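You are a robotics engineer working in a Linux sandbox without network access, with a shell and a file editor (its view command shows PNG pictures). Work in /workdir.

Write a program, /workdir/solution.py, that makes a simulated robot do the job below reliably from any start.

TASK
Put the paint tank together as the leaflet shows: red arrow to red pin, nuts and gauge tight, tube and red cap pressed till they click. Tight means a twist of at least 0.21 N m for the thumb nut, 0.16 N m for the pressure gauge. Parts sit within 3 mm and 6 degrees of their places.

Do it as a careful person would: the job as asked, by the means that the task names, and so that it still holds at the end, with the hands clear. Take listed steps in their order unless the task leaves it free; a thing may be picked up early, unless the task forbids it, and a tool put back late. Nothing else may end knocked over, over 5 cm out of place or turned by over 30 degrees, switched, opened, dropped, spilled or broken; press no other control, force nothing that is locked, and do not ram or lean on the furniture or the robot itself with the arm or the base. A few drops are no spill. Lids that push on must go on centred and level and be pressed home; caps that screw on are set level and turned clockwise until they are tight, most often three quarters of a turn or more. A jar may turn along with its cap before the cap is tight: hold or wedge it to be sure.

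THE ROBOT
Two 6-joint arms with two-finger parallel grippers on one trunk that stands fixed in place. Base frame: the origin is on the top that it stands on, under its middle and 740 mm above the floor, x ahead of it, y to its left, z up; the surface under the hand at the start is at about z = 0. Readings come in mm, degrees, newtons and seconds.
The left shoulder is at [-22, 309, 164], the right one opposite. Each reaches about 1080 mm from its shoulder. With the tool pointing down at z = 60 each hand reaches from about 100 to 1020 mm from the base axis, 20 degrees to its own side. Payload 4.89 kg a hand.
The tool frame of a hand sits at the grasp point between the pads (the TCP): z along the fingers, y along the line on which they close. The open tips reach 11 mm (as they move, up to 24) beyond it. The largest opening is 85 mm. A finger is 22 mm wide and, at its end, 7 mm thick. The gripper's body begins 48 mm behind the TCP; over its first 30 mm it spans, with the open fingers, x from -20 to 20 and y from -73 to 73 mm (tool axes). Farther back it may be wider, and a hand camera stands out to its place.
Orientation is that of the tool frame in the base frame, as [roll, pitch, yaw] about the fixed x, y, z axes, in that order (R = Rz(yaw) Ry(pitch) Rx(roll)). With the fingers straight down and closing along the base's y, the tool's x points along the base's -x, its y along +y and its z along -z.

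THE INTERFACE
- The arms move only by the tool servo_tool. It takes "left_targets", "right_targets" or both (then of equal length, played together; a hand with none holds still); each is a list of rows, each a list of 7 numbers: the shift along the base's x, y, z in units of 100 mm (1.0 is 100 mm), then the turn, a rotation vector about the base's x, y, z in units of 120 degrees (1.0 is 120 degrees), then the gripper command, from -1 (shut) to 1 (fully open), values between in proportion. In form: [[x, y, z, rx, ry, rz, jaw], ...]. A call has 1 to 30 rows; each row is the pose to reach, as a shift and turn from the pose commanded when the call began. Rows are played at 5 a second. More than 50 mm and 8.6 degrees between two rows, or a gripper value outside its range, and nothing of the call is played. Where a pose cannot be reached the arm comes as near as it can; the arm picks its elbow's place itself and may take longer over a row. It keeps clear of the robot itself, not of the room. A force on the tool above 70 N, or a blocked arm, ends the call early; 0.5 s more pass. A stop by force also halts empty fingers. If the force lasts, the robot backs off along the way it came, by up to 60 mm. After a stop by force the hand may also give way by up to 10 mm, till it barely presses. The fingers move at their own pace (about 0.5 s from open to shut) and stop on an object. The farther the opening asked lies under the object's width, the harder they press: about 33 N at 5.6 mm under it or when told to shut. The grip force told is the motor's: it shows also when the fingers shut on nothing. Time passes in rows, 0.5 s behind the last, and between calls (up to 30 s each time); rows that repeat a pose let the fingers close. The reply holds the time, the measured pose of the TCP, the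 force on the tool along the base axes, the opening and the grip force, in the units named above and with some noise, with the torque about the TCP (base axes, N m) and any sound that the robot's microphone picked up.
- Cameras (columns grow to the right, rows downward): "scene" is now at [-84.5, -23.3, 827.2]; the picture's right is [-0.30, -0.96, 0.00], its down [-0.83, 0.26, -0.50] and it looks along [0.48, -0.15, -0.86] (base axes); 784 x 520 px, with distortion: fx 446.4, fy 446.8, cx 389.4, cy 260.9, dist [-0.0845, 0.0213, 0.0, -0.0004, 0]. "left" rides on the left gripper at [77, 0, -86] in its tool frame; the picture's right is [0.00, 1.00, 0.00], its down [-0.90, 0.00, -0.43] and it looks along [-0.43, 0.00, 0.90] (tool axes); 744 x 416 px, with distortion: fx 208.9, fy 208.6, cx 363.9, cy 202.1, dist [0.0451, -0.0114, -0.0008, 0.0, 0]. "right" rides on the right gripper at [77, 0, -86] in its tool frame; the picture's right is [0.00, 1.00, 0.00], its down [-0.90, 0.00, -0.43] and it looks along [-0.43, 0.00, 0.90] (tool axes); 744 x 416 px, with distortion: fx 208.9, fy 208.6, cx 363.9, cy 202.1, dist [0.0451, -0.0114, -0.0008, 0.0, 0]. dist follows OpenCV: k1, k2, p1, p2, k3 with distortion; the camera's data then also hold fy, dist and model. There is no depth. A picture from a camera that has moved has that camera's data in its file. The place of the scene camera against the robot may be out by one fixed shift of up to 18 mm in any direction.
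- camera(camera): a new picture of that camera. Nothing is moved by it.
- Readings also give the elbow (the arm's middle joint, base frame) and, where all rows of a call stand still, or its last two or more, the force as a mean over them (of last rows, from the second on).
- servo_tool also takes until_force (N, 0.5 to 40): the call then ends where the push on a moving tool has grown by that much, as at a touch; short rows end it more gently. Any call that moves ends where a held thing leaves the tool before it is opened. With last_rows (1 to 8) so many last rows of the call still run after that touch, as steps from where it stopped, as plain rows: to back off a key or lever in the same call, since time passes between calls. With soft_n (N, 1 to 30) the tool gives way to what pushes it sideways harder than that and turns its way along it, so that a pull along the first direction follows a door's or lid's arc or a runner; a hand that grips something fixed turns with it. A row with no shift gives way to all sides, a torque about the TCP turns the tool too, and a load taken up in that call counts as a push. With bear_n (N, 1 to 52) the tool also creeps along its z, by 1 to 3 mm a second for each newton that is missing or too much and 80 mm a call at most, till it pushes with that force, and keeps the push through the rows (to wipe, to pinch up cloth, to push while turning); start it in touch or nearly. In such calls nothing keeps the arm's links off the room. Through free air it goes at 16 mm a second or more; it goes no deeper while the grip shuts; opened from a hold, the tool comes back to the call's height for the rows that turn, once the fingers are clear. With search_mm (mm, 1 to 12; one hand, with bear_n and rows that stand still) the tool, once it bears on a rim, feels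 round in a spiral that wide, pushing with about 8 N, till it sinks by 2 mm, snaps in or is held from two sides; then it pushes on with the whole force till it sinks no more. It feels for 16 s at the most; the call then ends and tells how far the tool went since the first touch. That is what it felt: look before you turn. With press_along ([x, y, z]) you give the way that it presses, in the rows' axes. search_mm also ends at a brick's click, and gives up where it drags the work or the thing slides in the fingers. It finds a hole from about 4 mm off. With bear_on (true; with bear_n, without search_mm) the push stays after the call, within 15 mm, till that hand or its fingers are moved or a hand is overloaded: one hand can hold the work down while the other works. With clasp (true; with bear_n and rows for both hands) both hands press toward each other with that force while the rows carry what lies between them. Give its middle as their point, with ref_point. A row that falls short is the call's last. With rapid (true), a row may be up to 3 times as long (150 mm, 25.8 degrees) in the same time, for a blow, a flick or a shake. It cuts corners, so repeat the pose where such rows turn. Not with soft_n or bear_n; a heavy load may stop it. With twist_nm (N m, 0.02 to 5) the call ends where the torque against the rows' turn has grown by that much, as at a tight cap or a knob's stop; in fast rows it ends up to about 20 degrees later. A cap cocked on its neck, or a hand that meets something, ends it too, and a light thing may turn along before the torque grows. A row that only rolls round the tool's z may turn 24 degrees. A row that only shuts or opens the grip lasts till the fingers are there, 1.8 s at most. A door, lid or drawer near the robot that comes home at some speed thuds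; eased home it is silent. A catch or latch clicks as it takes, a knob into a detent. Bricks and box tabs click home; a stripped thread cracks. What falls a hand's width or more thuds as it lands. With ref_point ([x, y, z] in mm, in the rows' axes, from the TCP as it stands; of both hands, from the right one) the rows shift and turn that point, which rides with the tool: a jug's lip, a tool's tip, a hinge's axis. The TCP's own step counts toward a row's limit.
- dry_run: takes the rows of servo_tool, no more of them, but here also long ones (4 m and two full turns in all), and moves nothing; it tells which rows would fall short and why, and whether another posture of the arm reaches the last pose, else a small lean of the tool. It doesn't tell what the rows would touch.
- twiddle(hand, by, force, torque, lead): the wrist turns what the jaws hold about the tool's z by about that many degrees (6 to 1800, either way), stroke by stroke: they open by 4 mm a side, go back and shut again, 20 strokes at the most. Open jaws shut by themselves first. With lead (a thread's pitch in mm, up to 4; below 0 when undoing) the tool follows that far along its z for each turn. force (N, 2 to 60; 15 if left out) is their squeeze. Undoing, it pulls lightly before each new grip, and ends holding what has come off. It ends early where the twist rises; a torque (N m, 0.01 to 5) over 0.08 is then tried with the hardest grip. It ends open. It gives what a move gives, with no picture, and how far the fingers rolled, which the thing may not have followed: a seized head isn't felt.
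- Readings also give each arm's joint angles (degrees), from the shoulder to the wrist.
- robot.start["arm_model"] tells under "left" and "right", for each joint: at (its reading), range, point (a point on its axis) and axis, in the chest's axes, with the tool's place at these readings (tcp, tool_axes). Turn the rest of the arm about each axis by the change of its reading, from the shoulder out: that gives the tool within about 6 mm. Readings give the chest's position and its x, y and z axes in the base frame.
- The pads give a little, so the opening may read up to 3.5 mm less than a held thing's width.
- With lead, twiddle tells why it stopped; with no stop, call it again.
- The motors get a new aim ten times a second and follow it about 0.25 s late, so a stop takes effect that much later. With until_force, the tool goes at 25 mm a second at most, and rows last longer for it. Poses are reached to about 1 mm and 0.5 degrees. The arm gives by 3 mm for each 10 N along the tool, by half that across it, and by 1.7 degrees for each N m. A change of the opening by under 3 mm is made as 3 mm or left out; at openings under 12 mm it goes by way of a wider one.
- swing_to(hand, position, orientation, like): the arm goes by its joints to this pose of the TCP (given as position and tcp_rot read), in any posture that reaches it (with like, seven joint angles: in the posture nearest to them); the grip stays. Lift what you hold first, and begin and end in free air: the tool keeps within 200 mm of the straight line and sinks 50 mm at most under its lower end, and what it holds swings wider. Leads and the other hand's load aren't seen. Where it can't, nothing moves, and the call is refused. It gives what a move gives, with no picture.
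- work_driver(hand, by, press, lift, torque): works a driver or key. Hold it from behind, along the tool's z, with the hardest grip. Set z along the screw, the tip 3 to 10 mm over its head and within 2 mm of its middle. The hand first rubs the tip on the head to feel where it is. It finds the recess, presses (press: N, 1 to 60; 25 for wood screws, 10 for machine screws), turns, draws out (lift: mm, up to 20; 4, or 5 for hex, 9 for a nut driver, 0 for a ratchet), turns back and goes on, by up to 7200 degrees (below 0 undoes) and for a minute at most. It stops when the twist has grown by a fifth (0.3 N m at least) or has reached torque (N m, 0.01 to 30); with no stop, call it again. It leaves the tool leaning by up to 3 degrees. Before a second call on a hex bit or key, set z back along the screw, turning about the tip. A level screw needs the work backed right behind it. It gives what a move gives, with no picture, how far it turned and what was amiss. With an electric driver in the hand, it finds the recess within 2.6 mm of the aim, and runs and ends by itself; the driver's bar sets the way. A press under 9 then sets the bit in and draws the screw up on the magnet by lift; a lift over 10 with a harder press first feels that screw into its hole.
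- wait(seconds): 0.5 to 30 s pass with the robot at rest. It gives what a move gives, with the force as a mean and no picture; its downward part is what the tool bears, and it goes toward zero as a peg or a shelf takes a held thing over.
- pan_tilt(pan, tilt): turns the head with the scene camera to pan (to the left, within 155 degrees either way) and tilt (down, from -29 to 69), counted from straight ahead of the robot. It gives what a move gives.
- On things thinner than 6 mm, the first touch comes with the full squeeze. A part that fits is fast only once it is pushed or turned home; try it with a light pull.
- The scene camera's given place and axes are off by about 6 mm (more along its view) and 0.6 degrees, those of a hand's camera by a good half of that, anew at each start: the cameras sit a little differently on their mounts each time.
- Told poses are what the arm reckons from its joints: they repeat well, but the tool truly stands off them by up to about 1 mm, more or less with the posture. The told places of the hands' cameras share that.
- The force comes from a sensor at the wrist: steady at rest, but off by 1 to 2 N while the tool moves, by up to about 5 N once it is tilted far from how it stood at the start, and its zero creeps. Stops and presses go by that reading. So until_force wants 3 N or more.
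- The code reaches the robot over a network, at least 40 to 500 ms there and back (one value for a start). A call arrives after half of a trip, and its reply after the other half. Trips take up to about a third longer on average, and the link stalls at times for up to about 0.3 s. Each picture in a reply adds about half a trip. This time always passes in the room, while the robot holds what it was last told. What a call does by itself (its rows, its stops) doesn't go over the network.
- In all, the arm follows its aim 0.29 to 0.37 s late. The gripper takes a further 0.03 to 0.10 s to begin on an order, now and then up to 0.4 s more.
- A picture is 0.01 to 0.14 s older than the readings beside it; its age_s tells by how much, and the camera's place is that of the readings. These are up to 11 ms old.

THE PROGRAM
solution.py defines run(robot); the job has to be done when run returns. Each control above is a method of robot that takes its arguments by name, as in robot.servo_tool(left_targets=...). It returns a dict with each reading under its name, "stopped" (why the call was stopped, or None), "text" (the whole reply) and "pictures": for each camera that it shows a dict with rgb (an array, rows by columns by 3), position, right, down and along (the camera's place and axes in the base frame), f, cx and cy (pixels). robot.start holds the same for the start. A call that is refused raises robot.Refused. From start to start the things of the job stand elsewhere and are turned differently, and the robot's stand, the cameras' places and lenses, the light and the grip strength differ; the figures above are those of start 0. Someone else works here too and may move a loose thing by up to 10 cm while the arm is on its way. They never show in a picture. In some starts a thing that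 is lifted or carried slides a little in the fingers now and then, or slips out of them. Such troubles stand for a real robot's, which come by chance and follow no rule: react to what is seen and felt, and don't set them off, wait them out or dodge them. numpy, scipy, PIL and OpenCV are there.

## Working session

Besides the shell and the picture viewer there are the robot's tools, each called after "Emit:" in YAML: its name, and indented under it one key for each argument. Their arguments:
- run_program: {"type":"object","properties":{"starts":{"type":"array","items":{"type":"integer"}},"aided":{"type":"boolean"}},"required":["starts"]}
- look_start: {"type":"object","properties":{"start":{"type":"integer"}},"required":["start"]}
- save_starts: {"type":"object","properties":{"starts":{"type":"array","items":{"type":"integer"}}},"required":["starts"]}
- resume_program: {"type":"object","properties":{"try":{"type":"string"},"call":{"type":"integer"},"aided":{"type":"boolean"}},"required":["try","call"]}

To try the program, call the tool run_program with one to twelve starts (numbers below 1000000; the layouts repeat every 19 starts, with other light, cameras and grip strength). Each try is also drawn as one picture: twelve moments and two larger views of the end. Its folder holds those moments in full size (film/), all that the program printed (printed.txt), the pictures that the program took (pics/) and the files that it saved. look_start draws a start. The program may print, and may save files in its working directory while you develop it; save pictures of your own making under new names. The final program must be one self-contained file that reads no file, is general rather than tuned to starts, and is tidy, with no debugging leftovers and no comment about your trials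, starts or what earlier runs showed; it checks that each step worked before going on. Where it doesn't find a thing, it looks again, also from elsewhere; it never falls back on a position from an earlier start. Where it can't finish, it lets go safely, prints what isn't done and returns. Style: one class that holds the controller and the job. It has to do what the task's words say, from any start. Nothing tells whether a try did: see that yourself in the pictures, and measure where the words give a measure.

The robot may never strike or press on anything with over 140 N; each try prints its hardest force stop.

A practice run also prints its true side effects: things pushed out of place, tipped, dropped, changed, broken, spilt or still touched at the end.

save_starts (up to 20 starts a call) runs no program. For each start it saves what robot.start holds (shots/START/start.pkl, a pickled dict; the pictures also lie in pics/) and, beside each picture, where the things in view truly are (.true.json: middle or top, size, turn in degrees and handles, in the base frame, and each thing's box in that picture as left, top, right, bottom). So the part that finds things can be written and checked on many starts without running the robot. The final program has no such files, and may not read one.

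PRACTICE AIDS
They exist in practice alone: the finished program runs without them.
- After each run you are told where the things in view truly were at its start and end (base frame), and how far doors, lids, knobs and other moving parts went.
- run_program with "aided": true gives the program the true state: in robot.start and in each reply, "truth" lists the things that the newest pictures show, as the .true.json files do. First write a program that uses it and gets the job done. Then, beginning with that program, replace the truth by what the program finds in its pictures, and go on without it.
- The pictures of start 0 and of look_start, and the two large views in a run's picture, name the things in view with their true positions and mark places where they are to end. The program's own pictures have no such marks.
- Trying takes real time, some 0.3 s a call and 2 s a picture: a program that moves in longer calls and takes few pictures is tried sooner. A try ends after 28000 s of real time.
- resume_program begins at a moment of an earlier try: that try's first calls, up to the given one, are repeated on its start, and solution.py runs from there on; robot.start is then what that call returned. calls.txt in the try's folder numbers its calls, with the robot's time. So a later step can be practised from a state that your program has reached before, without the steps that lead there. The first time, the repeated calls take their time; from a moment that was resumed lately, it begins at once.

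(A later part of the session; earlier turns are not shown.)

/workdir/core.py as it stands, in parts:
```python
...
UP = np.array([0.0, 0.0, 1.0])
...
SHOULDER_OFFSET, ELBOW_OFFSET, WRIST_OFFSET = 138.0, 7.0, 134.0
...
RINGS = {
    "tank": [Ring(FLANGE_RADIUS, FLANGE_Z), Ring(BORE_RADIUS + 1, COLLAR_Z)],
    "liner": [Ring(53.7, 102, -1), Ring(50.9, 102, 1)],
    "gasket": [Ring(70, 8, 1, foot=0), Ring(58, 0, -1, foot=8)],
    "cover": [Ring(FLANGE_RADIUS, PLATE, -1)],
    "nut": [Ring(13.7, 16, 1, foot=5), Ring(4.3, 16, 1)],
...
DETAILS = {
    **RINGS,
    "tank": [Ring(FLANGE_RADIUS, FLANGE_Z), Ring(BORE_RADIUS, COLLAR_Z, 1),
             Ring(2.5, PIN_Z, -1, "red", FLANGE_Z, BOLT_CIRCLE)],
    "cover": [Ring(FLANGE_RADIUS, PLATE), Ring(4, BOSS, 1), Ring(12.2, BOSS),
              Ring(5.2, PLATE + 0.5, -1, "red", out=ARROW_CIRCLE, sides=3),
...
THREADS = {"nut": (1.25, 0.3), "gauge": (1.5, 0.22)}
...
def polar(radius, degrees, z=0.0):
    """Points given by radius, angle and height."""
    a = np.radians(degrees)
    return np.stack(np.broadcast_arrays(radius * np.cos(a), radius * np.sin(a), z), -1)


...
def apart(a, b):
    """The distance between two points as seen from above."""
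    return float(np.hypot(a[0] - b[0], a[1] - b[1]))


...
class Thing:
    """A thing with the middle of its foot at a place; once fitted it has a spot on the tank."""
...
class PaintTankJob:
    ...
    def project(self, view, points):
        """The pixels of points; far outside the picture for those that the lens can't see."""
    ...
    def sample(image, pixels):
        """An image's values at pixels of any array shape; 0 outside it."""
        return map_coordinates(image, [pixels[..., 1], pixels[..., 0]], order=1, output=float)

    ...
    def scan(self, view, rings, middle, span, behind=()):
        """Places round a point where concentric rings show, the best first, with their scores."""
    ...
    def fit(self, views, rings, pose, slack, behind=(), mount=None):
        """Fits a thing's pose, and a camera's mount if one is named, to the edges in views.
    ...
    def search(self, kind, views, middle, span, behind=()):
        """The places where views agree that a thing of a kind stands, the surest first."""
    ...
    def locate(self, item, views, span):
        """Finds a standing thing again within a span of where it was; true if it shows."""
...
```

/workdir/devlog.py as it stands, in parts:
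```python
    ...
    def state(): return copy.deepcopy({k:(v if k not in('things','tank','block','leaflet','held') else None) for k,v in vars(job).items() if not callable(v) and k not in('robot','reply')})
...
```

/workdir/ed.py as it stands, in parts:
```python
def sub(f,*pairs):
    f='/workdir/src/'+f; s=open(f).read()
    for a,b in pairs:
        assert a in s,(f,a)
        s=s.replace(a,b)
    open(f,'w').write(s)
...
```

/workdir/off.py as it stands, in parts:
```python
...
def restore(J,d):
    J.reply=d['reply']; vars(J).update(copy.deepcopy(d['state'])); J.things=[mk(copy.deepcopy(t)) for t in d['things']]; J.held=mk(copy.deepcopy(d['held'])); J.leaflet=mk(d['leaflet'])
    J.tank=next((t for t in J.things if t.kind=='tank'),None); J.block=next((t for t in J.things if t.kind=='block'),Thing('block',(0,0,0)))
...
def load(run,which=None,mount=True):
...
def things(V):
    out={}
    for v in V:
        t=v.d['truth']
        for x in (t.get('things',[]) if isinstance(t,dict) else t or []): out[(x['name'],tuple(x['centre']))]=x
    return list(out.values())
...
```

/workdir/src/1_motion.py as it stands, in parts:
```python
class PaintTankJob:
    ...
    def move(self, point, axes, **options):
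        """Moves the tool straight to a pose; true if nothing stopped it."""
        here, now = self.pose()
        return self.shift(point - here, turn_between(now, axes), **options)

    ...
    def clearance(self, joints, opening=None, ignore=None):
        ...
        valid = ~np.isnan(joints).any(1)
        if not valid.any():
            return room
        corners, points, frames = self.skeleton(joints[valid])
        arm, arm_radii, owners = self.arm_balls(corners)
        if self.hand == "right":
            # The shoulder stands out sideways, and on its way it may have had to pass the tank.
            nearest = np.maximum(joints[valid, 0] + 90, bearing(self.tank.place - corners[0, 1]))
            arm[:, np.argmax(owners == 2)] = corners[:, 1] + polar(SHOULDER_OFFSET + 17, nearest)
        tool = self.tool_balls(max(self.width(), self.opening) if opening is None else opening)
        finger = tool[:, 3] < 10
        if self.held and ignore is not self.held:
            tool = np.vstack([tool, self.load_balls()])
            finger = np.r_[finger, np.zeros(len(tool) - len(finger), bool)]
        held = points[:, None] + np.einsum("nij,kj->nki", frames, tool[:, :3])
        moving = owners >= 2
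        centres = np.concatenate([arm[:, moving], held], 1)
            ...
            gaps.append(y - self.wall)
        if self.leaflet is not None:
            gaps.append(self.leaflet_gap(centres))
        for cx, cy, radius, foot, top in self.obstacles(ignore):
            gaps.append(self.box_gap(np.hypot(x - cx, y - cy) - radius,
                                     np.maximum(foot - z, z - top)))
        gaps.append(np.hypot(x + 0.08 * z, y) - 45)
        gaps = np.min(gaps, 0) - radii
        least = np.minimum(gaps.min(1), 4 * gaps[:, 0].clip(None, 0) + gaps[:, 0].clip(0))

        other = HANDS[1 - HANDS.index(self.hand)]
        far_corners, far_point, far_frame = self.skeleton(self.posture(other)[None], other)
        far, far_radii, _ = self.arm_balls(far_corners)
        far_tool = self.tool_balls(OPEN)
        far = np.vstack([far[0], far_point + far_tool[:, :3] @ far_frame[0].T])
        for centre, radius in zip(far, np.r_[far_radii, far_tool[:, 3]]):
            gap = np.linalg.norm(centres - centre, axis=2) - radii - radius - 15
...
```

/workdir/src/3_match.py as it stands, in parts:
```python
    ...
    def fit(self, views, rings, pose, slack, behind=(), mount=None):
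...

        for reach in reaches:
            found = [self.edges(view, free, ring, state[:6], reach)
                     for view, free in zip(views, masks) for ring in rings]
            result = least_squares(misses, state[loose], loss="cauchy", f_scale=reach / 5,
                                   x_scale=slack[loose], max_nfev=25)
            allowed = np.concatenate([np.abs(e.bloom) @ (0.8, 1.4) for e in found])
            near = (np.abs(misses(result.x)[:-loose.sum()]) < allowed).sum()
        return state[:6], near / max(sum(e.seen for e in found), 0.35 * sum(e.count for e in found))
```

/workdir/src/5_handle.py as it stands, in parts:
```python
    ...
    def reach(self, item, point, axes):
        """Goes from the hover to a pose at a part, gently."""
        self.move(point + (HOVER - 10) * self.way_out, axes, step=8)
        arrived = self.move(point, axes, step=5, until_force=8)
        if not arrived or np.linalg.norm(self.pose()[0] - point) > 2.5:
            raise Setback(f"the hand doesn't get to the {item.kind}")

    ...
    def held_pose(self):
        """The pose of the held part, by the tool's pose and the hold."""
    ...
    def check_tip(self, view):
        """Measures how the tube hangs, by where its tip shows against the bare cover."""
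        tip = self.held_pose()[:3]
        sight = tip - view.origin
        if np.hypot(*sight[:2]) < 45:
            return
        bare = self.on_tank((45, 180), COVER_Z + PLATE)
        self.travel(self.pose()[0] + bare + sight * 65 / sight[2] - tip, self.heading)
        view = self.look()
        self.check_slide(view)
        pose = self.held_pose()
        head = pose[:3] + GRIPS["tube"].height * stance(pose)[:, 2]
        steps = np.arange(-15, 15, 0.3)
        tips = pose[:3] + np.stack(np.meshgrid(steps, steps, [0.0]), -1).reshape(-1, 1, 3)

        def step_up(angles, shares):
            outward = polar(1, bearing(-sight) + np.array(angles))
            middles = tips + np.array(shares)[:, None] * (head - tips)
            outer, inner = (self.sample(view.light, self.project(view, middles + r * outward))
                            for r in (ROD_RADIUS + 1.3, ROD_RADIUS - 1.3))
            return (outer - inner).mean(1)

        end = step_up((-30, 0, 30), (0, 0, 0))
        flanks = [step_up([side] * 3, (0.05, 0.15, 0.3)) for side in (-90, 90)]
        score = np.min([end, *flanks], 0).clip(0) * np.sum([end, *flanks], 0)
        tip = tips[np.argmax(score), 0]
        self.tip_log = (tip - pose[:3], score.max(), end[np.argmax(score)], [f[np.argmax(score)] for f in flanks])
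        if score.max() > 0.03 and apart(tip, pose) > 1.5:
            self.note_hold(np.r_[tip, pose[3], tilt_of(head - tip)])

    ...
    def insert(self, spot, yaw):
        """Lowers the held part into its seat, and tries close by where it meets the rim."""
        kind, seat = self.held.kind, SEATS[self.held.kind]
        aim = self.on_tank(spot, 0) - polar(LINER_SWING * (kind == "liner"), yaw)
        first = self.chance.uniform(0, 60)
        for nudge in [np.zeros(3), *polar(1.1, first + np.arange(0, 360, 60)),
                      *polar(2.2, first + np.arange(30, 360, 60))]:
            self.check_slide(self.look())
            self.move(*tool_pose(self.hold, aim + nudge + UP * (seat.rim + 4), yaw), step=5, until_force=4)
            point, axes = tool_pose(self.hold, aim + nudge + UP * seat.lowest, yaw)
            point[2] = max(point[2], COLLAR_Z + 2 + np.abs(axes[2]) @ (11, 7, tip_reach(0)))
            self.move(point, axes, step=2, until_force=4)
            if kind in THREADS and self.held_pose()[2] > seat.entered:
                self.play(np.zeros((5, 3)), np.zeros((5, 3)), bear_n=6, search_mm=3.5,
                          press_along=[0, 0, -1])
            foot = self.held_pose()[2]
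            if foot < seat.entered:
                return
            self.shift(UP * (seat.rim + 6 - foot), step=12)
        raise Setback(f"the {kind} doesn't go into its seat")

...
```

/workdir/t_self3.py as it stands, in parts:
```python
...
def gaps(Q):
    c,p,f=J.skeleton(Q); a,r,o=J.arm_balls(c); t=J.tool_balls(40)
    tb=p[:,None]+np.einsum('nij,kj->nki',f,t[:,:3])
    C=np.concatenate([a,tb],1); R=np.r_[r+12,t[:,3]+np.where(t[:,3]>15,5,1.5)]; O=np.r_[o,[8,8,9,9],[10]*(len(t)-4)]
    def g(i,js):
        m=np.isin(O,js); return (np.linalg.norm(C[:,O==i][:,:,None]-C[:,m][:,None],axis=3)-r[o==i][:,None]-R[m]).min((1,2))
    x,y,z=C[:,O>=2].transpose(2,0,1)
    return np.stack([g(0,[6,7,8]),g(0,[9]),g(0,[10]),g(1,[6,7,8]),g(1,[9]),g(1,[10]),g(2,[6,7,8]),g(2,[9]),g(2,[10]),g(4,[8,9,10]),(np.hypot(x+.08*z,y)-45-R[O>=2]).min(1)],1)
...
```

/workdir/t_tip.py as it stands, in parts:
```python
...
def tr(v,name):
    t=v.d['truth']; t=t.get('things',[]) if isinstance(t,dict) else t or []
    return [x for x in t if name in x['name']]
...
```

Emit:
run_program:
  starts: [32,35,24,34,23,33]
  aided: true

```text
start 32: the program ran to its end; ended at 607 s after 329 calls; force stops 0; side effects: none; picture: runs/022_start32/film.png
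truly, at the start (base frame, mm): tank liner middle [447.0, -539.0, 51.0], turned -89.0 degrees; rubber gasket middle [287.0, -530.0, 4.0], turned -95.0 degrees; tank cover middle [425.0, -128.0, 20.0], turned -91.0 degrees; thumb nut middle [201.0, -188.0, 8.0], turned -179.0 degrees; thumb nut middle [77.0, -106.0, 8.0], turned 167.0 degrees; thumb nut middle [192.0, -411.0, 8.0], turned -142.0 degrees; thumb nut middle [257.0, -106.0, 8.0], turned -26.0 degrees; pressure gauge middle [338.0, -686.0, 49.0], turned -71.0 degrees; pickup tube middle [404.0, -664.0, 77.0], turned -71.0 degrees; regulator cap middle [111.0, -614.0, 10.0], turned -97.0 degrees; red scrap tray middle [378.0, 85.0, 14.0], turned -90.0 degrees; leaflet middle [645.0, -388.0, 133.0], turned -89.0 degrees; fitting block middle [371.0, -675.0, 20.0], turned -71.0 degrees; paint tank middle [328.0, -345.0, 71.0], turned -90.0 degrees; mangled spike middle [438.0, 260.0, 46.0], turned -90.0 degrees; mangled spike middle [258.0, 260.0, 46.0], turned -90.0 degrees
truly, at the end (base frame, mm): tank liner middle [328.0, -347.0, 63.0], turned -61.0 degrees; rubber gasket middle [329.0, -347.0, 116.0], turned 122.0 degrees; tank cover middle [328.0, -347.0, 140.0], turned -91.0 degrees; thumb nut middle [386.0, -292.0, 141.0], turned 149.0 degrees; thumb nut middle [385.0, -404.0, 141.0], turned 69.0 degrees; thumb nut middle [274.0, -291.0, 141.0], turned 18.0 degrees; thumb nut middle [273.0, -403.0, 141.0], turned -100.0 degrees; pressure gauge middle [328.0, -394.0, 161.0], turned 163.0 degrees; pickup tube middle [328.0, -347.0, 97.0], turned -32.0 degrees; regulator cap middle [329.0, -300.0, 158.0], turned -71.0 degrees; short shutter middle [348.0, 400.0, 67.0], turned -90.0 degrees; paint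 tank middle [329.0, -347.0, 71.0], turned -90.0 degrees; mangled spike middle [438.0, 260.0, 46.0], turned -90.0 degrees; leaflet middle [642.0, 400.0, 133.0], turned -90.0 degrees; mangled spike middle [258.0, 260.0, 46.0], turned -90.0 degrees
setback: the hand doesn't get to the cap

start 35: the program ran to its end; ended at 510 s after 327 calls; force stops 0; side effects: none; picture: runs/022_start35/film.png
truly, at the start (base frame, mm): tank liner middle [454.0, -326.0, 51.0], turned -84.0 degrees; rubber gasket middle [213.0, -342.0, 4.0], turned -87.0 degrees; tank cover middle [411.0, 78.0, 20.0], turned -81.0 degrees; thumb nut middle [481.0, -145.0, 8.0], turned -82.0 degrees; thumb nut middle [273.0, 88.0, 8.0], turned -15.0 degrees; thumb nut middle [149.0, 150.0, 8.0], turned 50.0 degrees; thumb nut middle [177.0, -134.0, 8.0], turned 75.0 degrees; pressure gauge middle [406.0, -471.0, 49.0], turned -89.0 degrees; pickup tube middle [476.0, -469.0, 77.0], turned -89.0 degrees; regulator cap middle [632.0, -478.0, 10.0], turned 174.0 degrees; leaflet middle [641.0, -178.0, 133.0], turned -90.0 degrees; fitting block middle [441.0, -470.0, 20.0], turned -89.0 degrees; paint tank middle [328.0, -145.0, 71.0], turned -90.0 degrees
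truly, at the end (base frame, mm): tank liner middle [328.0, -147.0, 63.0], turned -15.0 degrees; tank cover middle [328.0, -147.0, 140.0], turned -90.0 degrees; thumb nut middle [383.0, -90.0, 141.0], turned 157.0 degrees; thumb nut middle [272.0, -202.0, 141.0], turned -95.0 degrees; thumb nut middle [384.0, -201.0, 141.0], turned -18.0 degrees; thumb nut middle [271.0, -90.0, 141.0], turned -10.0 degrees; pressure gauge middle [328.0, -194.0, 161.0], turned -152.0 degrees; pickup tube middle [328.0, -147.0, 97.0], turned -72.0 degrees; regulator cap middle [328.0, -100.0, 158.0], turned 98.0 degrees; mangled spike middle [438.0, 460.0, 46.0], turned -90.0 degrees; mangled spike middle [258.0, 460.0, 46.0], turned -90.0 degrees; short shutter middle [348.0, 600.0, 67.0], turned -90.0 degrees; paint tank middle [328.0, -146.0, 71.0], turned -90.0 degrees

start 24: the program ran to its end; ended at 601 s after 327 calls; force stops 0; side effects: none; picture: runs/022_start24/film.png
truly, at the start (base frame, mm): tank liner middle [444.0, -519.0, 51.0], turned -103.0 degrees; rubber gasket middle [103.0, -569.0, 4.0], turned -169.0 degrees; tank cover middle [424.0, -117.0, 20.0], turned -98.0 degrees; thumb nut middle [148.0, -133.0, 8.0], turned 166.0 degrees; thumb nut middle [230.0, 60.0, 8.0], turned -87.0 degrees; thumb nut middle [280.0, -130.0, 8.0], turned -26.0 degrees; thumb nut middle [469.0, -306.0, 8.0], turned -168.0 degrees; pressure gauge middle [354.0, -637.0, 49.0], turned -96.0 degrees; pickup tube middle [424.0, -645.0, 77.0], turned -96.0 degrees; regulator cap middle [606.0, -640.0, 10.0], turned 177.0 degrees; paint tank middle [328.0, -345.0, 71.0], turned -90.0 degrees; red scrap tray middle [378.0, 85.0, 14.0], turned -90.0 degrees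; fitting block middle [389.0, -641.0, 20.0], turned -96.0 degrees; leaflet middle [642.0, -345.0, 133.0], turned -90.0 degrees; mangled spike middle [438.0, 260.0, 46.0], turned -90.0 degrees
truly, at the end (base frame, mm): tank liner middle [327.0, -344.0, 63.0], turned -76.0 degrees; tank cover middle [329.0, -345.0, 140.0], turned -90.0 degrees; thumb nut middle [384.0, -400.0, 141.0], turned 99.0 degrees; thumb nut middle [383.0, -288.0, 141.0], turned -144.0 degrees; thumb nut middle [272.0, -401.0, 141.0], turned -115.0 degrees; thumb nut middle [271.0, -289.0, 141.0], turned -37.0 degrees; pressure gauge middle [329.0, -392.0, 161.0], turned 149.0 degrees; pickup tube middle [329.0, -345.0, 97.0], turned -49.0 degrees; regulator cap middle [328.0, -298.0, 158.0], turned -180.0 degrees; short shutter middle [348.0, 400.0, 67.0], turned -90.0 degrees; paint tank middle [327.0, -345.0, 71.0], turned -90.0 degrees; mangled spike middle [438.0, 260.0, 46.0], turned -90.0 degrees; leaflet middle [642.0, 400.0, 133.0], turned -90.0 degrees; mangled spike middle [258.0, 260.0, 46.0], turned -90.0 degrees; leaflet middle [642.0, -345.0, 133.0], turned -90.0 degrees
setback: the nut is not where it was

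start 34: the program ran to its end; ended at 604 s after 394 calls; force stops 0; side effects: none; picture: runs/022_start34/film.png
truly, at the start (base frame, mm): tank liner middle [466.0, -648.0, 51.0], turned -79.0 degrees; rubber gasket middle [189.0, -640.0, 4.0], turned -104.0 degrees; tank cover middle [379.0, -203.0, 20.0], turned -94.0 degrees; thumb nut middle [454.0, -482.0, 8.0], turned -61.0 degrees; thumb nut middle [132.0, -222.0, 8.0], turned 131.0 degrees; thumb nut middle [202.0, -482.0, 8.0], turned -46.0 degrees; thumb nut middle [176.0, -301.0, 8.0], turned 3.0 degrees; pressure gauge middle [368.0, -776.0, 49.0], turned -106.0 degrees; pickup tube middle [435.0, -795.0, 77.0], turned -106.0 degrees; regulator cap middle [605.0, -786.0, 10.0], turned 155.0 degrees; mangled spike middle [438.0, 160.0, 46.0], turned -90.0 degrees; red scrap tray middle [378.0, -15.0, 14.0], turned -90.0 degrees; paint tank middle [328.0, -445.0, 71.0], turned -90.0 degrees; mangled spike middle [258.0, 160.0, 46.0], turned -90.0 degrees; leaflet middle [644.0, -435.0, 133.0], turned -90.0 degrees; short shutter middle [348.0, 300.0, 67.0], turned -90.0 degrees
truly, at the end (base frame, mm): tank liner middle [328.0, -444.0, 63.0], turned -64.0 degrees; tank cover middle [328.0, -446.0, 140.0], turned -89.0 degrees; thumb nut middle [383.0, -389.0, 141.0], turned 102.0 degrees; thumb nut middle [272.0, -390.0, 141.0], turned 96.0 degrees; thumb nut middle [384.0, -501.0, 141.0], turned -27.0 degrees; thumb nut middle [272.0, -501.0, 141.0], turned -88.0 degrees; pressure gauge middle [328.0, -493.0, 161.0], turned 128.0 degrees; pickup tube middle [328.0, -446.0, 97.0], turned -81.0 degrees; regulator cap middle [327.0, -399.0, 158.0], turned 172.0 degrees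; short shutter middle [348.0, 300.0, 67.0], turned -90.0 degrees; paint tank middle [328.0, -445.0, 71.0], turned -90.0 degrees
setback: no nut is to be seen
setback: no nut is to be seen

start 23: the program ran to its end; ended at 500 s after 294 calls; force stops 0; side effects: none; picture: runs/022_start23/film.png
truly, at the start (base frame, mm): tank liner middle [433.0, -350.0, 51.0], turned -67.0 degrees; rubber gasket middle [233.0, -414.0, 4.0], turned -111.0 degrees; tank cover middle [409.0, 109.0, 20.0], turned -89.0 degrees; thumb nut middle [471.0, -94.0, 8.0], turned 103.0 degrees; thumb nut middle [499.0, -180.0, 8.0], turned -101.0 degrees; thumb nut middle [121.0, -38.0, 8.0], turned 123.0 degrees; thumb nut middle [229.0, 143.0, 8.0], turned -159.0 degrees; pressure gauge middle [396.0, -476.0, 49.0], turned -87.0 degrees; pickup tube middle [466.0, -472.0, 77.0], turned -87.0 degrees; regulator cap middle [428.0, -538.0, 10.0], turned -105.0 degrees; leaflet middle [638.0, -162.0, 133.0], turned -88.0 degrees; paint tank middle [328.0, -145.0, 71.0], turned -90.0 degrees; fitting block middle [431.0, -474.0, 20.0], turned -87.0 degrees; red scrap tray middle [378.0, 285.0, 14.0], turned -90.0 degrees
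truly, at the end (base frame, mm): tank liner middle [328.0, -145.0, 63.0], turned 22.0 degrees; tank cover middle [327.0, -145.0, 140.0], turned -90.0 degrees; thumb nut middle [384.0, -201.0, 141.0], turned -54.0 degrees; thumb nut middle [383.0, -89.0, 141.0], turned -113.0 degrees; thumb nut middle [271.0, -89.0, 141.0], turned 48.0 degrees; thumb nut middle [272.0, -201.0, 141.0], turned 114.0 degrees; pressure gauge middle [327.0, -192.0, 161.0], turned -155.0 degrees; pickup tube middle [327.0, -145.0, 97.0], turned -72.0 degrees; regulator cap middle [327.0, -98.0, 158.0], turned 44.0 degrees; mangled spike middle [438.0, 460.0, 46.0], turned -90.0 degrees; mangled spike middle [258.0, 460.0, 46.0], turned -90.0 degrees; short shutter middle [348.0, 600.0, 67.0], turned -90.0 degrees; paint tank middle [328.0, -145.0, 71.0], turned -90.0 degrees

start 33: the program ran to its end; ended at 549 s after 355 calls; force stops 0; side effects: none; picture: runs/022_start33/film.png
truly, at the start (base frame, mm): tank liner middle [450.0, -529.0, 51.0], turned -177.0 degrees; rubber gasket middle [211.0, -571.0, 4.0], turned 66.0 degrees; tank cover middle [421.0, -109.0, 20.0], turned -93.0 degrees; thumb nut middle [159.0, -206.0, 8.0], turned 72.0 degrees; thumb nut middle [488.0, -243.0, 8.0], turned 107.0 degrees; thumb nut middle [193.0, -379.0, 8.0], turned -46.0 degrees; thumb nut middle [170.0, -127.0, 8.0], turned -116.0 degrees; pressure gauge middle [392.0, -664.0, 49.0], turned -83.0 degrees; pickup tube middle [462.0, -656.0, 77.0], turned -83.0 degrees; regulator cap middle [504.0, -389.0, 10.0], turned 5.0 degrees; fitting block middle [427.0, -660.0, 20.0], turned -83.0 degrees; paint tank middle [328.0, -345.0, 71.0], turned -90.0 degrees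; red scrap tray middle [378.0, 85.0, 14.0], turned -90.0 degrees; leaflet middle [641.0, -363.0, 133.0], turned -92.0 degrees; mangled spike middle [438.0, 260.0, 46.0], turned -90.0 degrees
truly, at the end (base frame, mm): tank liner middle [327.0, -343.0, 63.0], turned -151.0 degrees; rubber gasket middle [327.0, -345.0, 116.0], turned 60.0 degrees; tank cover middle [329.0, -344.0, 140.0], turned -90.0 degrees; thumb nut middle [383.0, -401.0, 141.0], turned 18.0 degrees; thumb nut middle [271.0, -400.0, 141.0], turned 89.0 degrees; thumb nut middle [272.0, -288.0, 141.0], turned -13.0 degrees; thumb nut middle [383.0, -289.0, 141.0], turned -161.0 degrees; pressure gauge middle [329.0, -391.0, 161.0], turned 153.0 degrees; pickup tube middle [329.0, -344.0, 97.0], turned -31.0 degrees; regulator cap middle [329.0, -297.0, 158.0], turned 34.0 degrees; short shutter middle [348.0, 400.0, 67.0], turned -90.0 degrees; paint tank middle [327.0, -344.0, 71.0], turned -90.0 degrees; mangled spike middle [438.0, 260.0, 46.0], turned -90.0 degrees; leaflet middle [642.0, 400.0, 133.0], turned -90.0 degrees; mangled spike middle [258.0, 260.0, 46.0], turned -90.0 degrees; leaflet middle [641.0, -363.0, 133.0], turned -92.0 degrees
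setback: the tube has left the fingers
```

```bash
cd /workdir; python brief.py 022_start32 022_start35 022_start24 022_start34 022_start23 022_start33 | cut -c1-220 | grep -v -E "^nut c[0-9]+ lean-?[0-9]+ w2[678]\.[0-9]\. foot13[234]" ; grep -h -E "short|leant" runs/022_*/log.txt | cut -c1-200
```

```text
== 022_start32

liner c28 lean0 w4.8 foot32.8 z12.1 off [-0.6 0.9]
gasket c55 lean-0 w10.4 foot118.5 z112.2 off [0.3 0.5]
cover c81 lean-0 w24.0. foot120.8 z119.7 off [-0. -0.1]
gauge c204 <arm leant c206> <arm leant c209> lean-40 w41.6. foot142.4 z141.4 off [ 0. -0.3]
tube c227 lean-15 w17.6 tip (([-0.3, 0.9, 0. ]), (2.65), (0.91), [(0.99), (1.00)]) foot32.1 z24.4 off [0. 0.1]. <heard: snap c261>
cap c262. !!("the hand doesnt get to the cap")
cap c297 lean-70 w27.6 R(-0.0 0.0 -1.3). foot149. z147.1 off [ 0. -0.4]. <heard: snap c326>
== 022_start35

liner c28 lean0 w4.3 foot31.4 z11.5 off [ 0.7 -0.3]
gasket c55 R(5.8 -5.1 0.9) lean-15 w10.1 foot117.8 z112. off [-0.2 -0.3]
cover c81 lean-0 w23.9. foot120.8 z119.8 off [-0. -0.]
nut c108 lean-5 w26.8 R(-0.0 -0.0 2.1). foot135.5 z133.1 off [0.1 0.1]
gauge c204 lean-19 w41.6. foot142.5 z141.3 off [0.5 0.4]
tube c228 R(0.2 -1.6 -0.0) lean20 w17.6 tip (([-0.3, 1.2, 0. ]), (0.33), (0.39), [(0.30), (0.39)])...... foot31.3 z25.7 off [ 0. -0.1]. <heard: snap c292>
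cap c293 lean-25 w28.1 R(0.0 0.0 -6.4) foot145.7 z147.4 off [-0.1 0.4]. <heard: snap c324>
== 022_start24

liner c28 R(1.8 0.3 -0.1) lean0 w3.6 foot30.5 z12.1 off [-0.3 -0. ]
gasket c55 R(4.1 1.9 0.5) R(-1.3 -2.9 -10.8 -9.7 -1.6) lean-56 w10.8 R(-8.1 -0.7 1.0 3.3 2.7) R(1.3 -0.6 1.4) foot118.9 z111.5 off [-0.7 -0.2]
cover c81 lean-0 w24.0. foot120.5 z119.7 off [-0. -0.]
nut c107 [no nut] !!(the nut is not where it was)
nut c212 lean-0 w26.9. foot135. z131.1 off [0.1 0.7]
gauge c236 lean-25 w41.5. foot143.1 z141.4 off [ 0.1 -0. ]
tube c259 lean-10 w17.5 tip (([ 0.6, -0.3, 0. ]), (1.94), (0.84), [(0.87), (0.77)]) foot31.7 z25.3 off [-0. -0.1]. <heard: snap c293>
cap c294 lean5 w27.6. foot152.8 z146. off [-0. 0.1]. <heard: snap c324>
== 022_start34

liner c28 lean-1 w5.2 foot31. z11.9 off [0.1 0.7]
gasket c55 R(4.7 0.5 2.0) lean-25 w10.0 foot118.5 z111.7 off [ 0.3 -0.6]
cover c81 lean-0 w24.0. foot120.1 z119.1 off [-0.1 -0.1]
nut c131 lean10 w28.0 R(0.0 0.0 -1.7). foot131.9 z133.3 off [0.2 1.1]
gauge c261 lean-25 w41.6. foot141.8 z141.2 off [0.1 0.2]
tube c285 lean5 w17.6 tip (([-0.6, -0.6, 0. ]), (0.48), (0.47), [(0.35), (0.51)]). foot71.1 z24.2 off [0. 0.2]. <heard: snap c320>
cap c321 lean10 w28.0......... foot148.2 z145.5 off [0. 0.1]. <heard: snap c391>
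== 022_start23

liner c28 lean-0 w4.4 foot32.1 z12. off [ 0.2 -0.1]
gasket c55 lean-10 w11.5 foot120. z112.4 off [0.4 0.2]
cover c81 lean-1 w23.9. foot120.7 z119.7 off [-0. -0.1]
nut c108 lean-5 w26.9 R(0.0 0.0 1.5). foot133.9 z133.4 off [ 0.2 -0.5]
gauge c201 lean-20 w42.0. foot142. z141.4 off [0.1 0.1]
tube c224 lean25 w17.6 tip (([-0.6, 0.6, 0. ]), (0.22), (0.48), [(0.20), (0.38)]) foot32.1 z24.8 off [-0. 0.2]. <heard: snap c259>
cap c260 lean30 w27.5. foot149.1 z147.4 off [-0. 0.1]. <heard: snap c291>
== 022_start33

liner c28 R(0.5 2.0 0.3) lean-0 w4.7 foot32.4 z12.3 off [-0.4 1. ]
gasket c55 R(1.4 0.8 1.5) lean-30 w10.9 foot119.2 z112.1 off [-0.3 0.1]
cover c81 lean-0 w23.9. foot121. z119.6 off [-0. -0.1]
gauge c202 lean-30 w42.1. foot142.3 z141.4 off [0.4 0.1]
tube c226 !!(the tube has left the fingers)
tube c265 lean-5 w17.9 tip (([-2.7, -9.9, 0. ]), (2.96), (0.98), [(1.02), (0.98)]) foot32.2 z25.7 off [ 0. -0.1]. <heard: snap c300>
cap c301 lean0 w27.6..... foot149.1 z147.3 off [0. 0.1]. <heard: snap c352>
      call 206 servo_tool 388.5 [336.6, -677.0, 116.0] F [-0.3, 1.7, -0.3] w 52.8 ['the right upper arm leant on something, up to 17 N']
      call 209 servo_tool 391.5 [336.3, -677.4, 106.3] F [-0.1, 1.9, 0.4] w 52.8 ['the right upper arm leant on something, up to 7 N']
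```

```bash
cd /workdir && grep -A1 take_stock runs/022_start34/log.txt | cut -c1-300 | head -8; grep -A8 "pick \['cap'" runs/022_start32/log.txt | head -10 | cut -c1-220; python - <<E
from t_tip import *
J,V=load('runs/022_start34',range(0,12))
restore(J,V[-1].d); ims=[]
P=np.array([132,-222,0.]); W=V[3:11]
print([p[:2] for p in J.search('nut',W,np.r_[J.tank.place[:2],0],420,J.things[:1])])
for v in W:
    r=J.scan(v,RINGS['nut'],P,20); px=J.project(v,P+8*UP)
    print(v.n,px,J.sample(v.free,px[None]),[(p[:2],round(s,2)) for p,s in r[:2]])
it=Thing('nut',P); print(J.locate(it,W,12),it.place, J.fit(W,DETAILS['nut'],(*P,0,0,0),(3,3,0,0,0,0),J.things))
E
```

```text
take_stock [] call 28 t 44
   [('tank', 326, -446), ('liner', 464, -650), ('cover', 377, -205), ('gasket', 187, -641), ('tube', 433, -798), ('gauge', 365, -779), ('nut', 452, -484), ('nut', 175, -302), ('nut', 200, -484), ('cap', 603, -790), ('block', 399, -788)]
--
take_stock [] call 209 t 340
   [('tank', 326, -447), ('liner', 326, -447), ('gasket', 326, -447), ('cover', 326, -447), ('nut', 270, -503), ('nut', 382, -392), ('nut', 382, -504), ('tube', 433, -797), ('gauge', 365, -778), ('cap', 603, -790), ('block', 399, -788)]
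--
take_stock [] call 237 t 389
   [('tank', 326, -447), ('liner', 326, -447), ('gasket', 326, -447), ('cover', 326, -447), ('nut', 270, -503), ('nut', 382, -392), ('nut', 382, -504), ('tube', 433, -798), ('gauge', 365, -778), ('nut', 131, -223), ('cap', 602, -789), ('block', 399, -788)]
pick ['cap', (47.1, -90)] call 262 t 485
      view 60 call 266 ['install', 'pick'] [('r cap', [111.0, -614.0], 0.0, -97.0, 0), (' tank', [329.0, -347.0], 0.0, -90.0, 0)]
   locate cap True [ 111.4 -614.1    0. ] 0.0
      call 268 servo_tool 498.3 [126.1, -608.6, 21.7] F [-1.5, 1.3, 0.2] w 44.0 ['stopped in row 8 (right hand): TOUCH']
   !! pick Setback("the hand doesn't get to the cap")
recover [0.0] call 268 t 498
      view 61 call 274 ['tour', 'look_from'] [('r cap', [111.0, -614.0], 0.0, -97.0, 0), (' tank', [329.0, -347.0], 0.0, -90.0, 0)]
      view 62 call 277 ['tour', 'look_from'] [('r cap', [111.0, -614.0], 0.0, -97.0, 0), (' tank', [329.0, -347.0], 0.0, -90.0, 0)]
      view 63 call 280 ['tour', 'look_from'] [('r cap', [111.0, -614.0], 0.0, -97.0, 0), (' tank', [329.0, -347.0], 0.0, -90.0, 0)]
--
[array([ 451.4, -484.9]), array([ 175.6, -302.8]), array([ 200.5, -483.9]), array([ 381.8, -153.5]), array([ 132.9, -222.8]), array([ 375.8, -246.6]), array([ 142. , -236.1]), array([ 380. , -168.9])]
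3 [573.6 -68.7] [0.] []
4 [422.7 -90.1] [0.] []
5 [435.2 218.3] [0.] [(array([ 143.1, -233.3]), np.float64(0.49))]
6 [363.4 203.3] [1.] [(array([ 131.9, -223.5]), np.float64(1.01)), (array([ 145.9, -227.7]), np.float64(0.68))]
7 [262.6 228.3] [1.] [(array([ 133.3, -222.1]), np.float64(0.92)), (array([ 141.7, -236.1]), np.float64(0.82))]
8 [186. 242.] [0.] [(array([ 154.3, -216.5]), np.float64(0.36)), (array([ 152.9, -227.7]), np.float64(0.35))]
9 [245.1 -25. ] [0.] []
10 [ 679. -105.] [0.] []
False [ 132. -222.    0.] (array([ 131.3, -223.4,    0. ,    0. ,    0. ,    0. ]), np.float64(0.49261083743842365))
```

```bash
cd /workdir && for r in 022_start34 022_start33 022_start35; do echo $r; awk '/^pick \[.cap/,0' runs/$r/log.txt | grep -E "TOUCH|foot|locate|view.*(pick|sight|inspect)" | sed -E "s/\['stopped.*//; s/ +/ /g; s/servo_tool//" | cut -c1-170 | head -24; done; awk '/^pick \[.tube/,/^pick \[.cap/' runs/022_start35/log.txt | grep -E "TOUCH|foot|locate|view.*(pick|sight|inspect|tip)" | sed -E "s/\['stopped.*//; s/ +/ /g; s/servo_tool//" | cut -c1-170 | head -24
```

```text
022_start34
 view 76 call 325 ['install', 'pick'] [('r cap', [605.0, -786.0], 0.0, 155.0, 0), (' tank', [328.0, -445.0], 0.0, -90.0, 0)]
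 locate cap True [ 603.7 -785.8 0. ] 0.0
 view 77 call 330 ['install', 'pick'] [('r cap', [604.0, -786.0], 0.0, 155.0, 0), (' tank', [328.0, -445.0], 0.0, -90.0, 0)]
 view 78 call 334 ['bring', 'sight_tank'] [('r cap', [337.0, -463.0], 277.0, 172.0, 0), (' tank', [328.0, -445.0], 0.0, -90.0, 0)]
 locate cover True [ 325.7 -447.9 120. ] 180.2
 call 339  545.7 [324.2, -398.0, 187.8] F [-0.9, 0.8, 0.2] w 28.0 
 call 344  550.4 [325.2, -398.8, 189.1] F [-0.8, 0.6, 0.5] w 28.0 
 call 349  555.3 [324.3, -397.2, 186.9] F [-0.8, 0.5, -0.4] w 28.0 
 call 354  560.3 [323.9, -397.5, 186.8] F [2.1, 2.9, -1.9] w 28.0 
 call 359  565.0 [323.3, -399.3, 189.1] F [-0.4, 0.1, 1.0] w 28.0 
 call 364  569.7 [323.7, -399.4, 189.1] F [-0.9, 0.7, 0.6] w 28.0 
 call 369  574.3 [325.1, -399.6, 188.9] F [-0.6, 0.0, 0.9] w 28.0 
 call 374  579.2 [325.0, -397.1, 187.3] F [-1.6, 0.6, 0.5] w 28.0 
 call 379  585.1 [323.9, -396.9, 178.3] F [-0.4, -0.1, 0.8] w 28.0 
 foot [ 325.4 -398.9 148.2 -144.5 0. -0. ] [-0.4 -0.1 0.8]
 view 88 call 384 ['press', 'inspect'] [('r cap', [327.0, -399.0], 149.0, 172.0, 0), (' tank', [328.0, -445.0], 0.0, -90.0, 0)]
 locate cover True [ 325.6 -448.1 120. ] 180.3
 call 387  595.7 [326.0, -401.4, 193.3] F [0.0, 0.2, 1.3] w 0.0 
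022_start33
 view 70 call 305 ['install', 'pick'] [('r cap', [504.0, -389.0], 0.0, 5.0, 0), (' tank', [327.0, -344.0], 0.0, -90.0, 0)]
 locate cap True [ 503.3 -388.1 0. ] 0.0
 view 71 call 310 ['install', 'pick'] [('r cap', [504.0, -388.0], 0.0, 5.0, 0), (' tank', [327.0, -344.0], 0.0, -90.0, 0)]
 view 72 call 314 ['bring', 'sight_tank'] [('r cap', [353.0, -305.0], 272.0, 33.0, 0), (' tank', [327.0, -344.0], 0.0, -90.0, 0)]
 locate cover True [ 328.3 -343.3 120. ] 179.7
 call 319  507.8 [328.5, -296.9, 187.3] F [-0.4, -0.2, 0.6] w 27.6 
 call 324  512.6 [329.6, -295.5, 189.5] F [-0.2, -0.2, 0.3] w 27.6 
 call 329  517.4 [327.4, -295.4, 189.6] F [0.2, -0.1, 0.9] w 27.6 
 call 334  522.3 [327.9, -296.9, 187.0] F [-0.4, -0.1, 0.0] w 27.6 
 call 339  528.2 [327.9, -297.4, 179.1] F [0.0, 0.4, 1.2] w 27.6 
 foot [ 328.2 -297.2 149.1 -33.2 -0.2 0.1] [0. 0.4 1.2]
 view 78 call 344 ['press', 'inspect'] [('r cap', [329.0, -297.0], 149.0, 34.0, 0), (' tank', [327.0, -344.0], 0.0, -90.0, 0)]
 locate cover True [ 328.7 -343.5 120. ] 180.0
 call 347  539.7 [329.3, -296.4, 193.1] F [-0.4, -0.2, 1.6] w 0.0 
022_start35
 view 66 call 297 ['install', 'pick'] [('r cap', [632.0, -478.0], 0.0, 174.0, 0), (' tank', [328.0, -146.0], 0.0, -90.0, 0)]
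 locate cap True [ 631. -479. 0.] 0.0
 view 67 call 302 ['install', 'pick'] [('r cap', [631.0, -479.0], 0.0, 174.0, 0), (' tank', [328.0, -146.0], 0.0, -90.0, 0)]
 view 68 call 306 ['bring', 'sight_tank'] [('r cap', [400.0, -63.0], 237.0, 98.0, 0), (' tank', [328.0, -146.0], 0.0, -90.0, 0)]
 locate cover True [ 328.2 -147.8 120. ] -179.6
 foot [ 328.1 -100.6 145.7 -40.7 0.1 0.1] [-1.2 0.9 0.5]
 view 70 call 316 ['press', 'inspect'] [('r cap', [328.0, -100.0], 149.0, 98.0, 0), (' tank', [328.0, -146.0], 0.0, -90.0, 0)]
 locate cover True [ 328.9 -147.9 120. ] -180.0
 call 319  500.0 [329.2, -99.7, 193.4] F [-0.4, 0.3, 1.0] w 0.0 
 view 54 call 232 ['install', 'pick'] [(' tube', [475.0, -469.0], 4.0, -89.0, 0), (' tank', [328.0, -146.0], 0.0, -90.0, 0)]
 locate tube True [ 475.8 -471.4 4. ] 0.0
 view 55 call 237 ['install', 'pick'] [(' tube', [475.0, -469.0], 4.0, -89.0, 0), (' tank', [328.0, -146.0], 0.0, -90.0, 0)]
 view 56 call 241 ['bring', 'sight_tank'] [(' tube', [321.0, -134.0], 165.0, -70.0, 0), (' tank', [328.0, -146.0], 0.0, -90.0, 0)]
 locate cover True [ 328.6 -148.2 120. ] -179.7
 view 57 call 244 ['bring', 'check_tip'] [(' tube', [359.0, -112.0], 190.0, -70.0, 0), (' tank', [328.0, -146.0], 0.0, -90.0, 0)]
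 call 249  396.2 [325.9, -142.8, 288.5] F [-0.4, 1.0, 1.9] w 17.6 
 call 254  401.0 [327.2, -142.2, 288.4] F [0.0, 0.0, 1.8] w 17.6 
 call 259  405.9 [325.2, -141.8, 288.4] F [0.0, 0.3, 1.5] w 17.6 
 call 264  410.6 [325.5, -141.8, 288.6] F [0.0, 0.5, 1.4] w 17.6 
 call 269  415.4 [324.9, -143.2, 288.3] F [-0.5, 0.6, 1.7] w 17.6 
 call 274  420.1 [326.1, -143.4, 288.5] F [-0.7, -0.3, 1.0] w 17.6 
 foot [ 329.4 -149.6 31.3 -155. -0.2 0.1] [-0.2 0.8 0.6]
 view 65 call 285 ['press', 'inspect'] [(' tube', [328.0, -147.0], 25.0, -72.0, 0), (' tank', [328.0, -146.0], 0.0, -90.0, 0)]
 locate cover True [ 328.7 -147.7 120. ] -179.7
 call 288  451.0 [328.8, -148.3, 195.3] F [-0.2, 0.4, 0.7] w 0.0 
```

```bash
cd /workdir && cat > t_bias.py <<'E'
from t_tip import *
import re,sys
np.set_printoptions(precision=2,suppress=True,linewidth=200)
NAME={'tank':'paint tank'}
for run in sys.argv[1:]:
    rows=[]; L=open(f'runs/{run}/log.txt').read().split('\n'); n=None
    for l in L:
        if l.strip().startswith('view'): n=int(l.split()[1])
        m=re.match(r'\s+locate (\w+) True \[(.*)\]',l)
        if m:
            d=pickle.load(open(f'runs/{run}/views/%03d.pkl'%n,'rb')); p=np.array(m.group(2).split(),float); v=NS(d=d)
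            t=[x for x in tr(v,NAME.get(m.group(1),m.group(1))) if apart(x['centre'],p)<6]
            if not t: continue
            R=Rotation.from_euler('xyz',d['reply']['right_tcp_rot'],degrees=True).as_matrix()
            rows.append((p[:2]-t[0]['centre'][:2],R,p,np.linalg.norm(np.array(d['picture']['position'])-p),m.group(1),d['state']['mount']['right']))
    E=np.concatenate([r[0] for r in rows]); A=np.vstack([np.c_[np.eye(2),r[1][:2,:2]] for r in rows])
    x=np.linalg.lstsq(A,E,rcond=None)[0]
    print(run,len(rows),'world',x[:2],'tool',x[2:],'rms %.2f'%np.std(E-A@x),'mount',rows[-1][5])
E
python t_bias.py 022_start32 022_start35 022_start24 022_start34 022_start23 022_start33 020_start8 020_start4
```

```text
022_start32 31 world [-0.46  0.18] tool [-0.2   0.04] rms 0.35 mount [-2.23  4.64  6.36  0.07 -0.09  0.06]
022_start35 30 world [ 0.02 -1.05] tool [-0.58  0.18] rms 0.30 mount [ 1.19  0.67  7.39  0.33  0.31 -0.29]
022_start24 30 world [ 0.5  -0.28] tool [-0.16  0.23] rms 0.28 mount [ 0.98 -1.34 -2.9  -0.09 -0.22  0.09]
022_start34 30 world [-1.51 -0.97] tool [ 0.36 -0.45] rms 0.56 mount [ 2.    0.74 -0.37 -0.49  0.17  0.02]
022_start23 30 world [-0.1  -0.47] tool [-0.13  0.2 ] rms 0.30 mount [-1.95  0.33  3.57  0.08 -0.18 -0.41]
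022_start33 31 world [-0.39  1.15] tool [-0.32 -0.21] rms 0.75 mount [ 0.07 -4.29  4.83  0.01 -0.25  0.14]
020_start8 31 world [0.56 0.04] tool [-0.27  0.25] rms 0.31 mount [-3.1   1.7   1.21 -0.2  -0.15 -0.03]
020_start4 34 world [ 0.19 -0.81] tool [-0.04  0.12] rms 0.39 mount [ 3.12  3.9   0.18 -0.18 -0.04 -0.21]
```

```bash
cd /workdir && python - <<'E'
from ed import *
sub('1_motion.py',("polar(SHOULDER_OFFSET + 17, nearest)","polar(SHOULDER_OFFSET + 21, nearest)"),
("4 * gaps[:, 0].clip(None, 0) + gaps[:, 0].clip(0))","10 * gaps[:, 0].clip(None, 0) + gaps[:, 0].clip(0))"))
sub('3_match.py',("""        return state[:6], near / max(sum(e.seen for e in found), 0.35 * sum(e.count for e in found))
""","""        least = 0.35 * sum(e.count for e in found) / np.sqrt(len(views))
        return state[:6], near / max(sum(e.seen for e in found), least)
"""))
sub('5_handle.py',("if score.max() > 0.03 and apart(tip, pose) > 1.5:","if score.max() > 0.06:"),
("if kind in THREADS and self.held_pose()[2] > seat.entered:","if kind in (*THREADS, \"cap\") and self.held_pose()[2] > seat.entered:"),
("""        arrived = self.move(point, axes, step=5, until_force=8)
""","""        arrived = any(self.move(point, axes, step=5, until_force=8) for _ in range(2))
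"""))
E
./mk.sh tail_quick.py; OMP_NUM_THREADS=1 python t_bind.py | head -8;  OMP_NUM_THREADS=1 timeout 570 python fake.py 13 15 14 5 6 8 11 2 | cut -c1-250
```

```text
13 gauge merit -21.7 seat 7.1 lean 40 False
     h0 [-48.  11. 155. 198. 115.  34.] room -7.9: -cover -3.6
     h24 [-48.   4. 154. 190. 115.  34.] room -8.6: -tube -7.9
     h48 [-48.  -2. 153. 182. 115.  34.] room -8.6: -tube -7.9
13 gauge merit -22.1 seat 7.2 lean -40 False
     h0 [ -48.   11.  155.  198.  115. -146.] room -7.9: -cover -3.6
     h24 [ -48.    4.  154.  190.  115. -146.] room -8.6: -tube -7.9
     h48 [ -48.   -2.  153.  182.  115. -146.] room -8.6: -tube -7.9
13 views 8 lin 6/+0 gas 6/+0 cov 7/-0 nut 7/-0 nut 7/-0 nut 6/+0 nut -2/-70![ 192 -411] gau -24/-40![ 338 -686] tub 4/-15 cap -17/-70![ 111 -614]  rows 1766 cpu 25
15 views 8 lin 6/+0 gas 5/-25 cov 7/-0 nut 6/-10 nut 5/-25 nut 5/+10 nut -4/-70![ 202 -482] gau 4/-25 tub 6/+5 cap 5/-10  rows 1756 cpu 30
14 views 8 lin 6/-0 gas 5/-30 cov 7/+0 nut 7/-0 nut 7/-0 nut 6/-10 nut 1/-65![ 193 -379] gau 4/-30 tub 6/-10 cap 6/+0  rows 1684 cpu 21
 5 views 8 lin 6/+0 gas 2/-60 cov 7/+0 nut 7/-0 nut 7/-0 nut 7/+0 nut 6/-0 gau 4/-30 tub 5/-10 cap 6/-5  rows 1709 cpu 18
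 6 views 8 lin 6/+0 gas 4/-40 cov 7/-0 nut 6/-10 nut 7/-0 nut 6/-10 nut 5/-30 gau 4/-35 tub 6/+5 cap 5/+5  rows 1705 cpu 17
 8 views 8 lin 6/+0 gas 3/-50 cov 7/-0 nut 7/-0 nut 7/-0 nut 7/-5 nut 6/+5 gau 6/-5 tub 6/+0 cap 7/-0  rows 1643 cpu 15
11 views 8 lin 6/+0 gas 5/-30 cov 7/+0 nut 6/-10 nut 6/+5 nut 5/-25 nut 5/-25 gau 6/-0 tub 6/+0 cap 5/-25  rows 1659 cpu 18
 2 views 8 lin 6/-0 gas 7/+0 cov 7/-0 nut 7/-0 nut 6/-0 nut 6/+5 nut 5/+5 gau 6/+5 tub 5/-15 cap 4/-30  rows 1730 cpu 14
```

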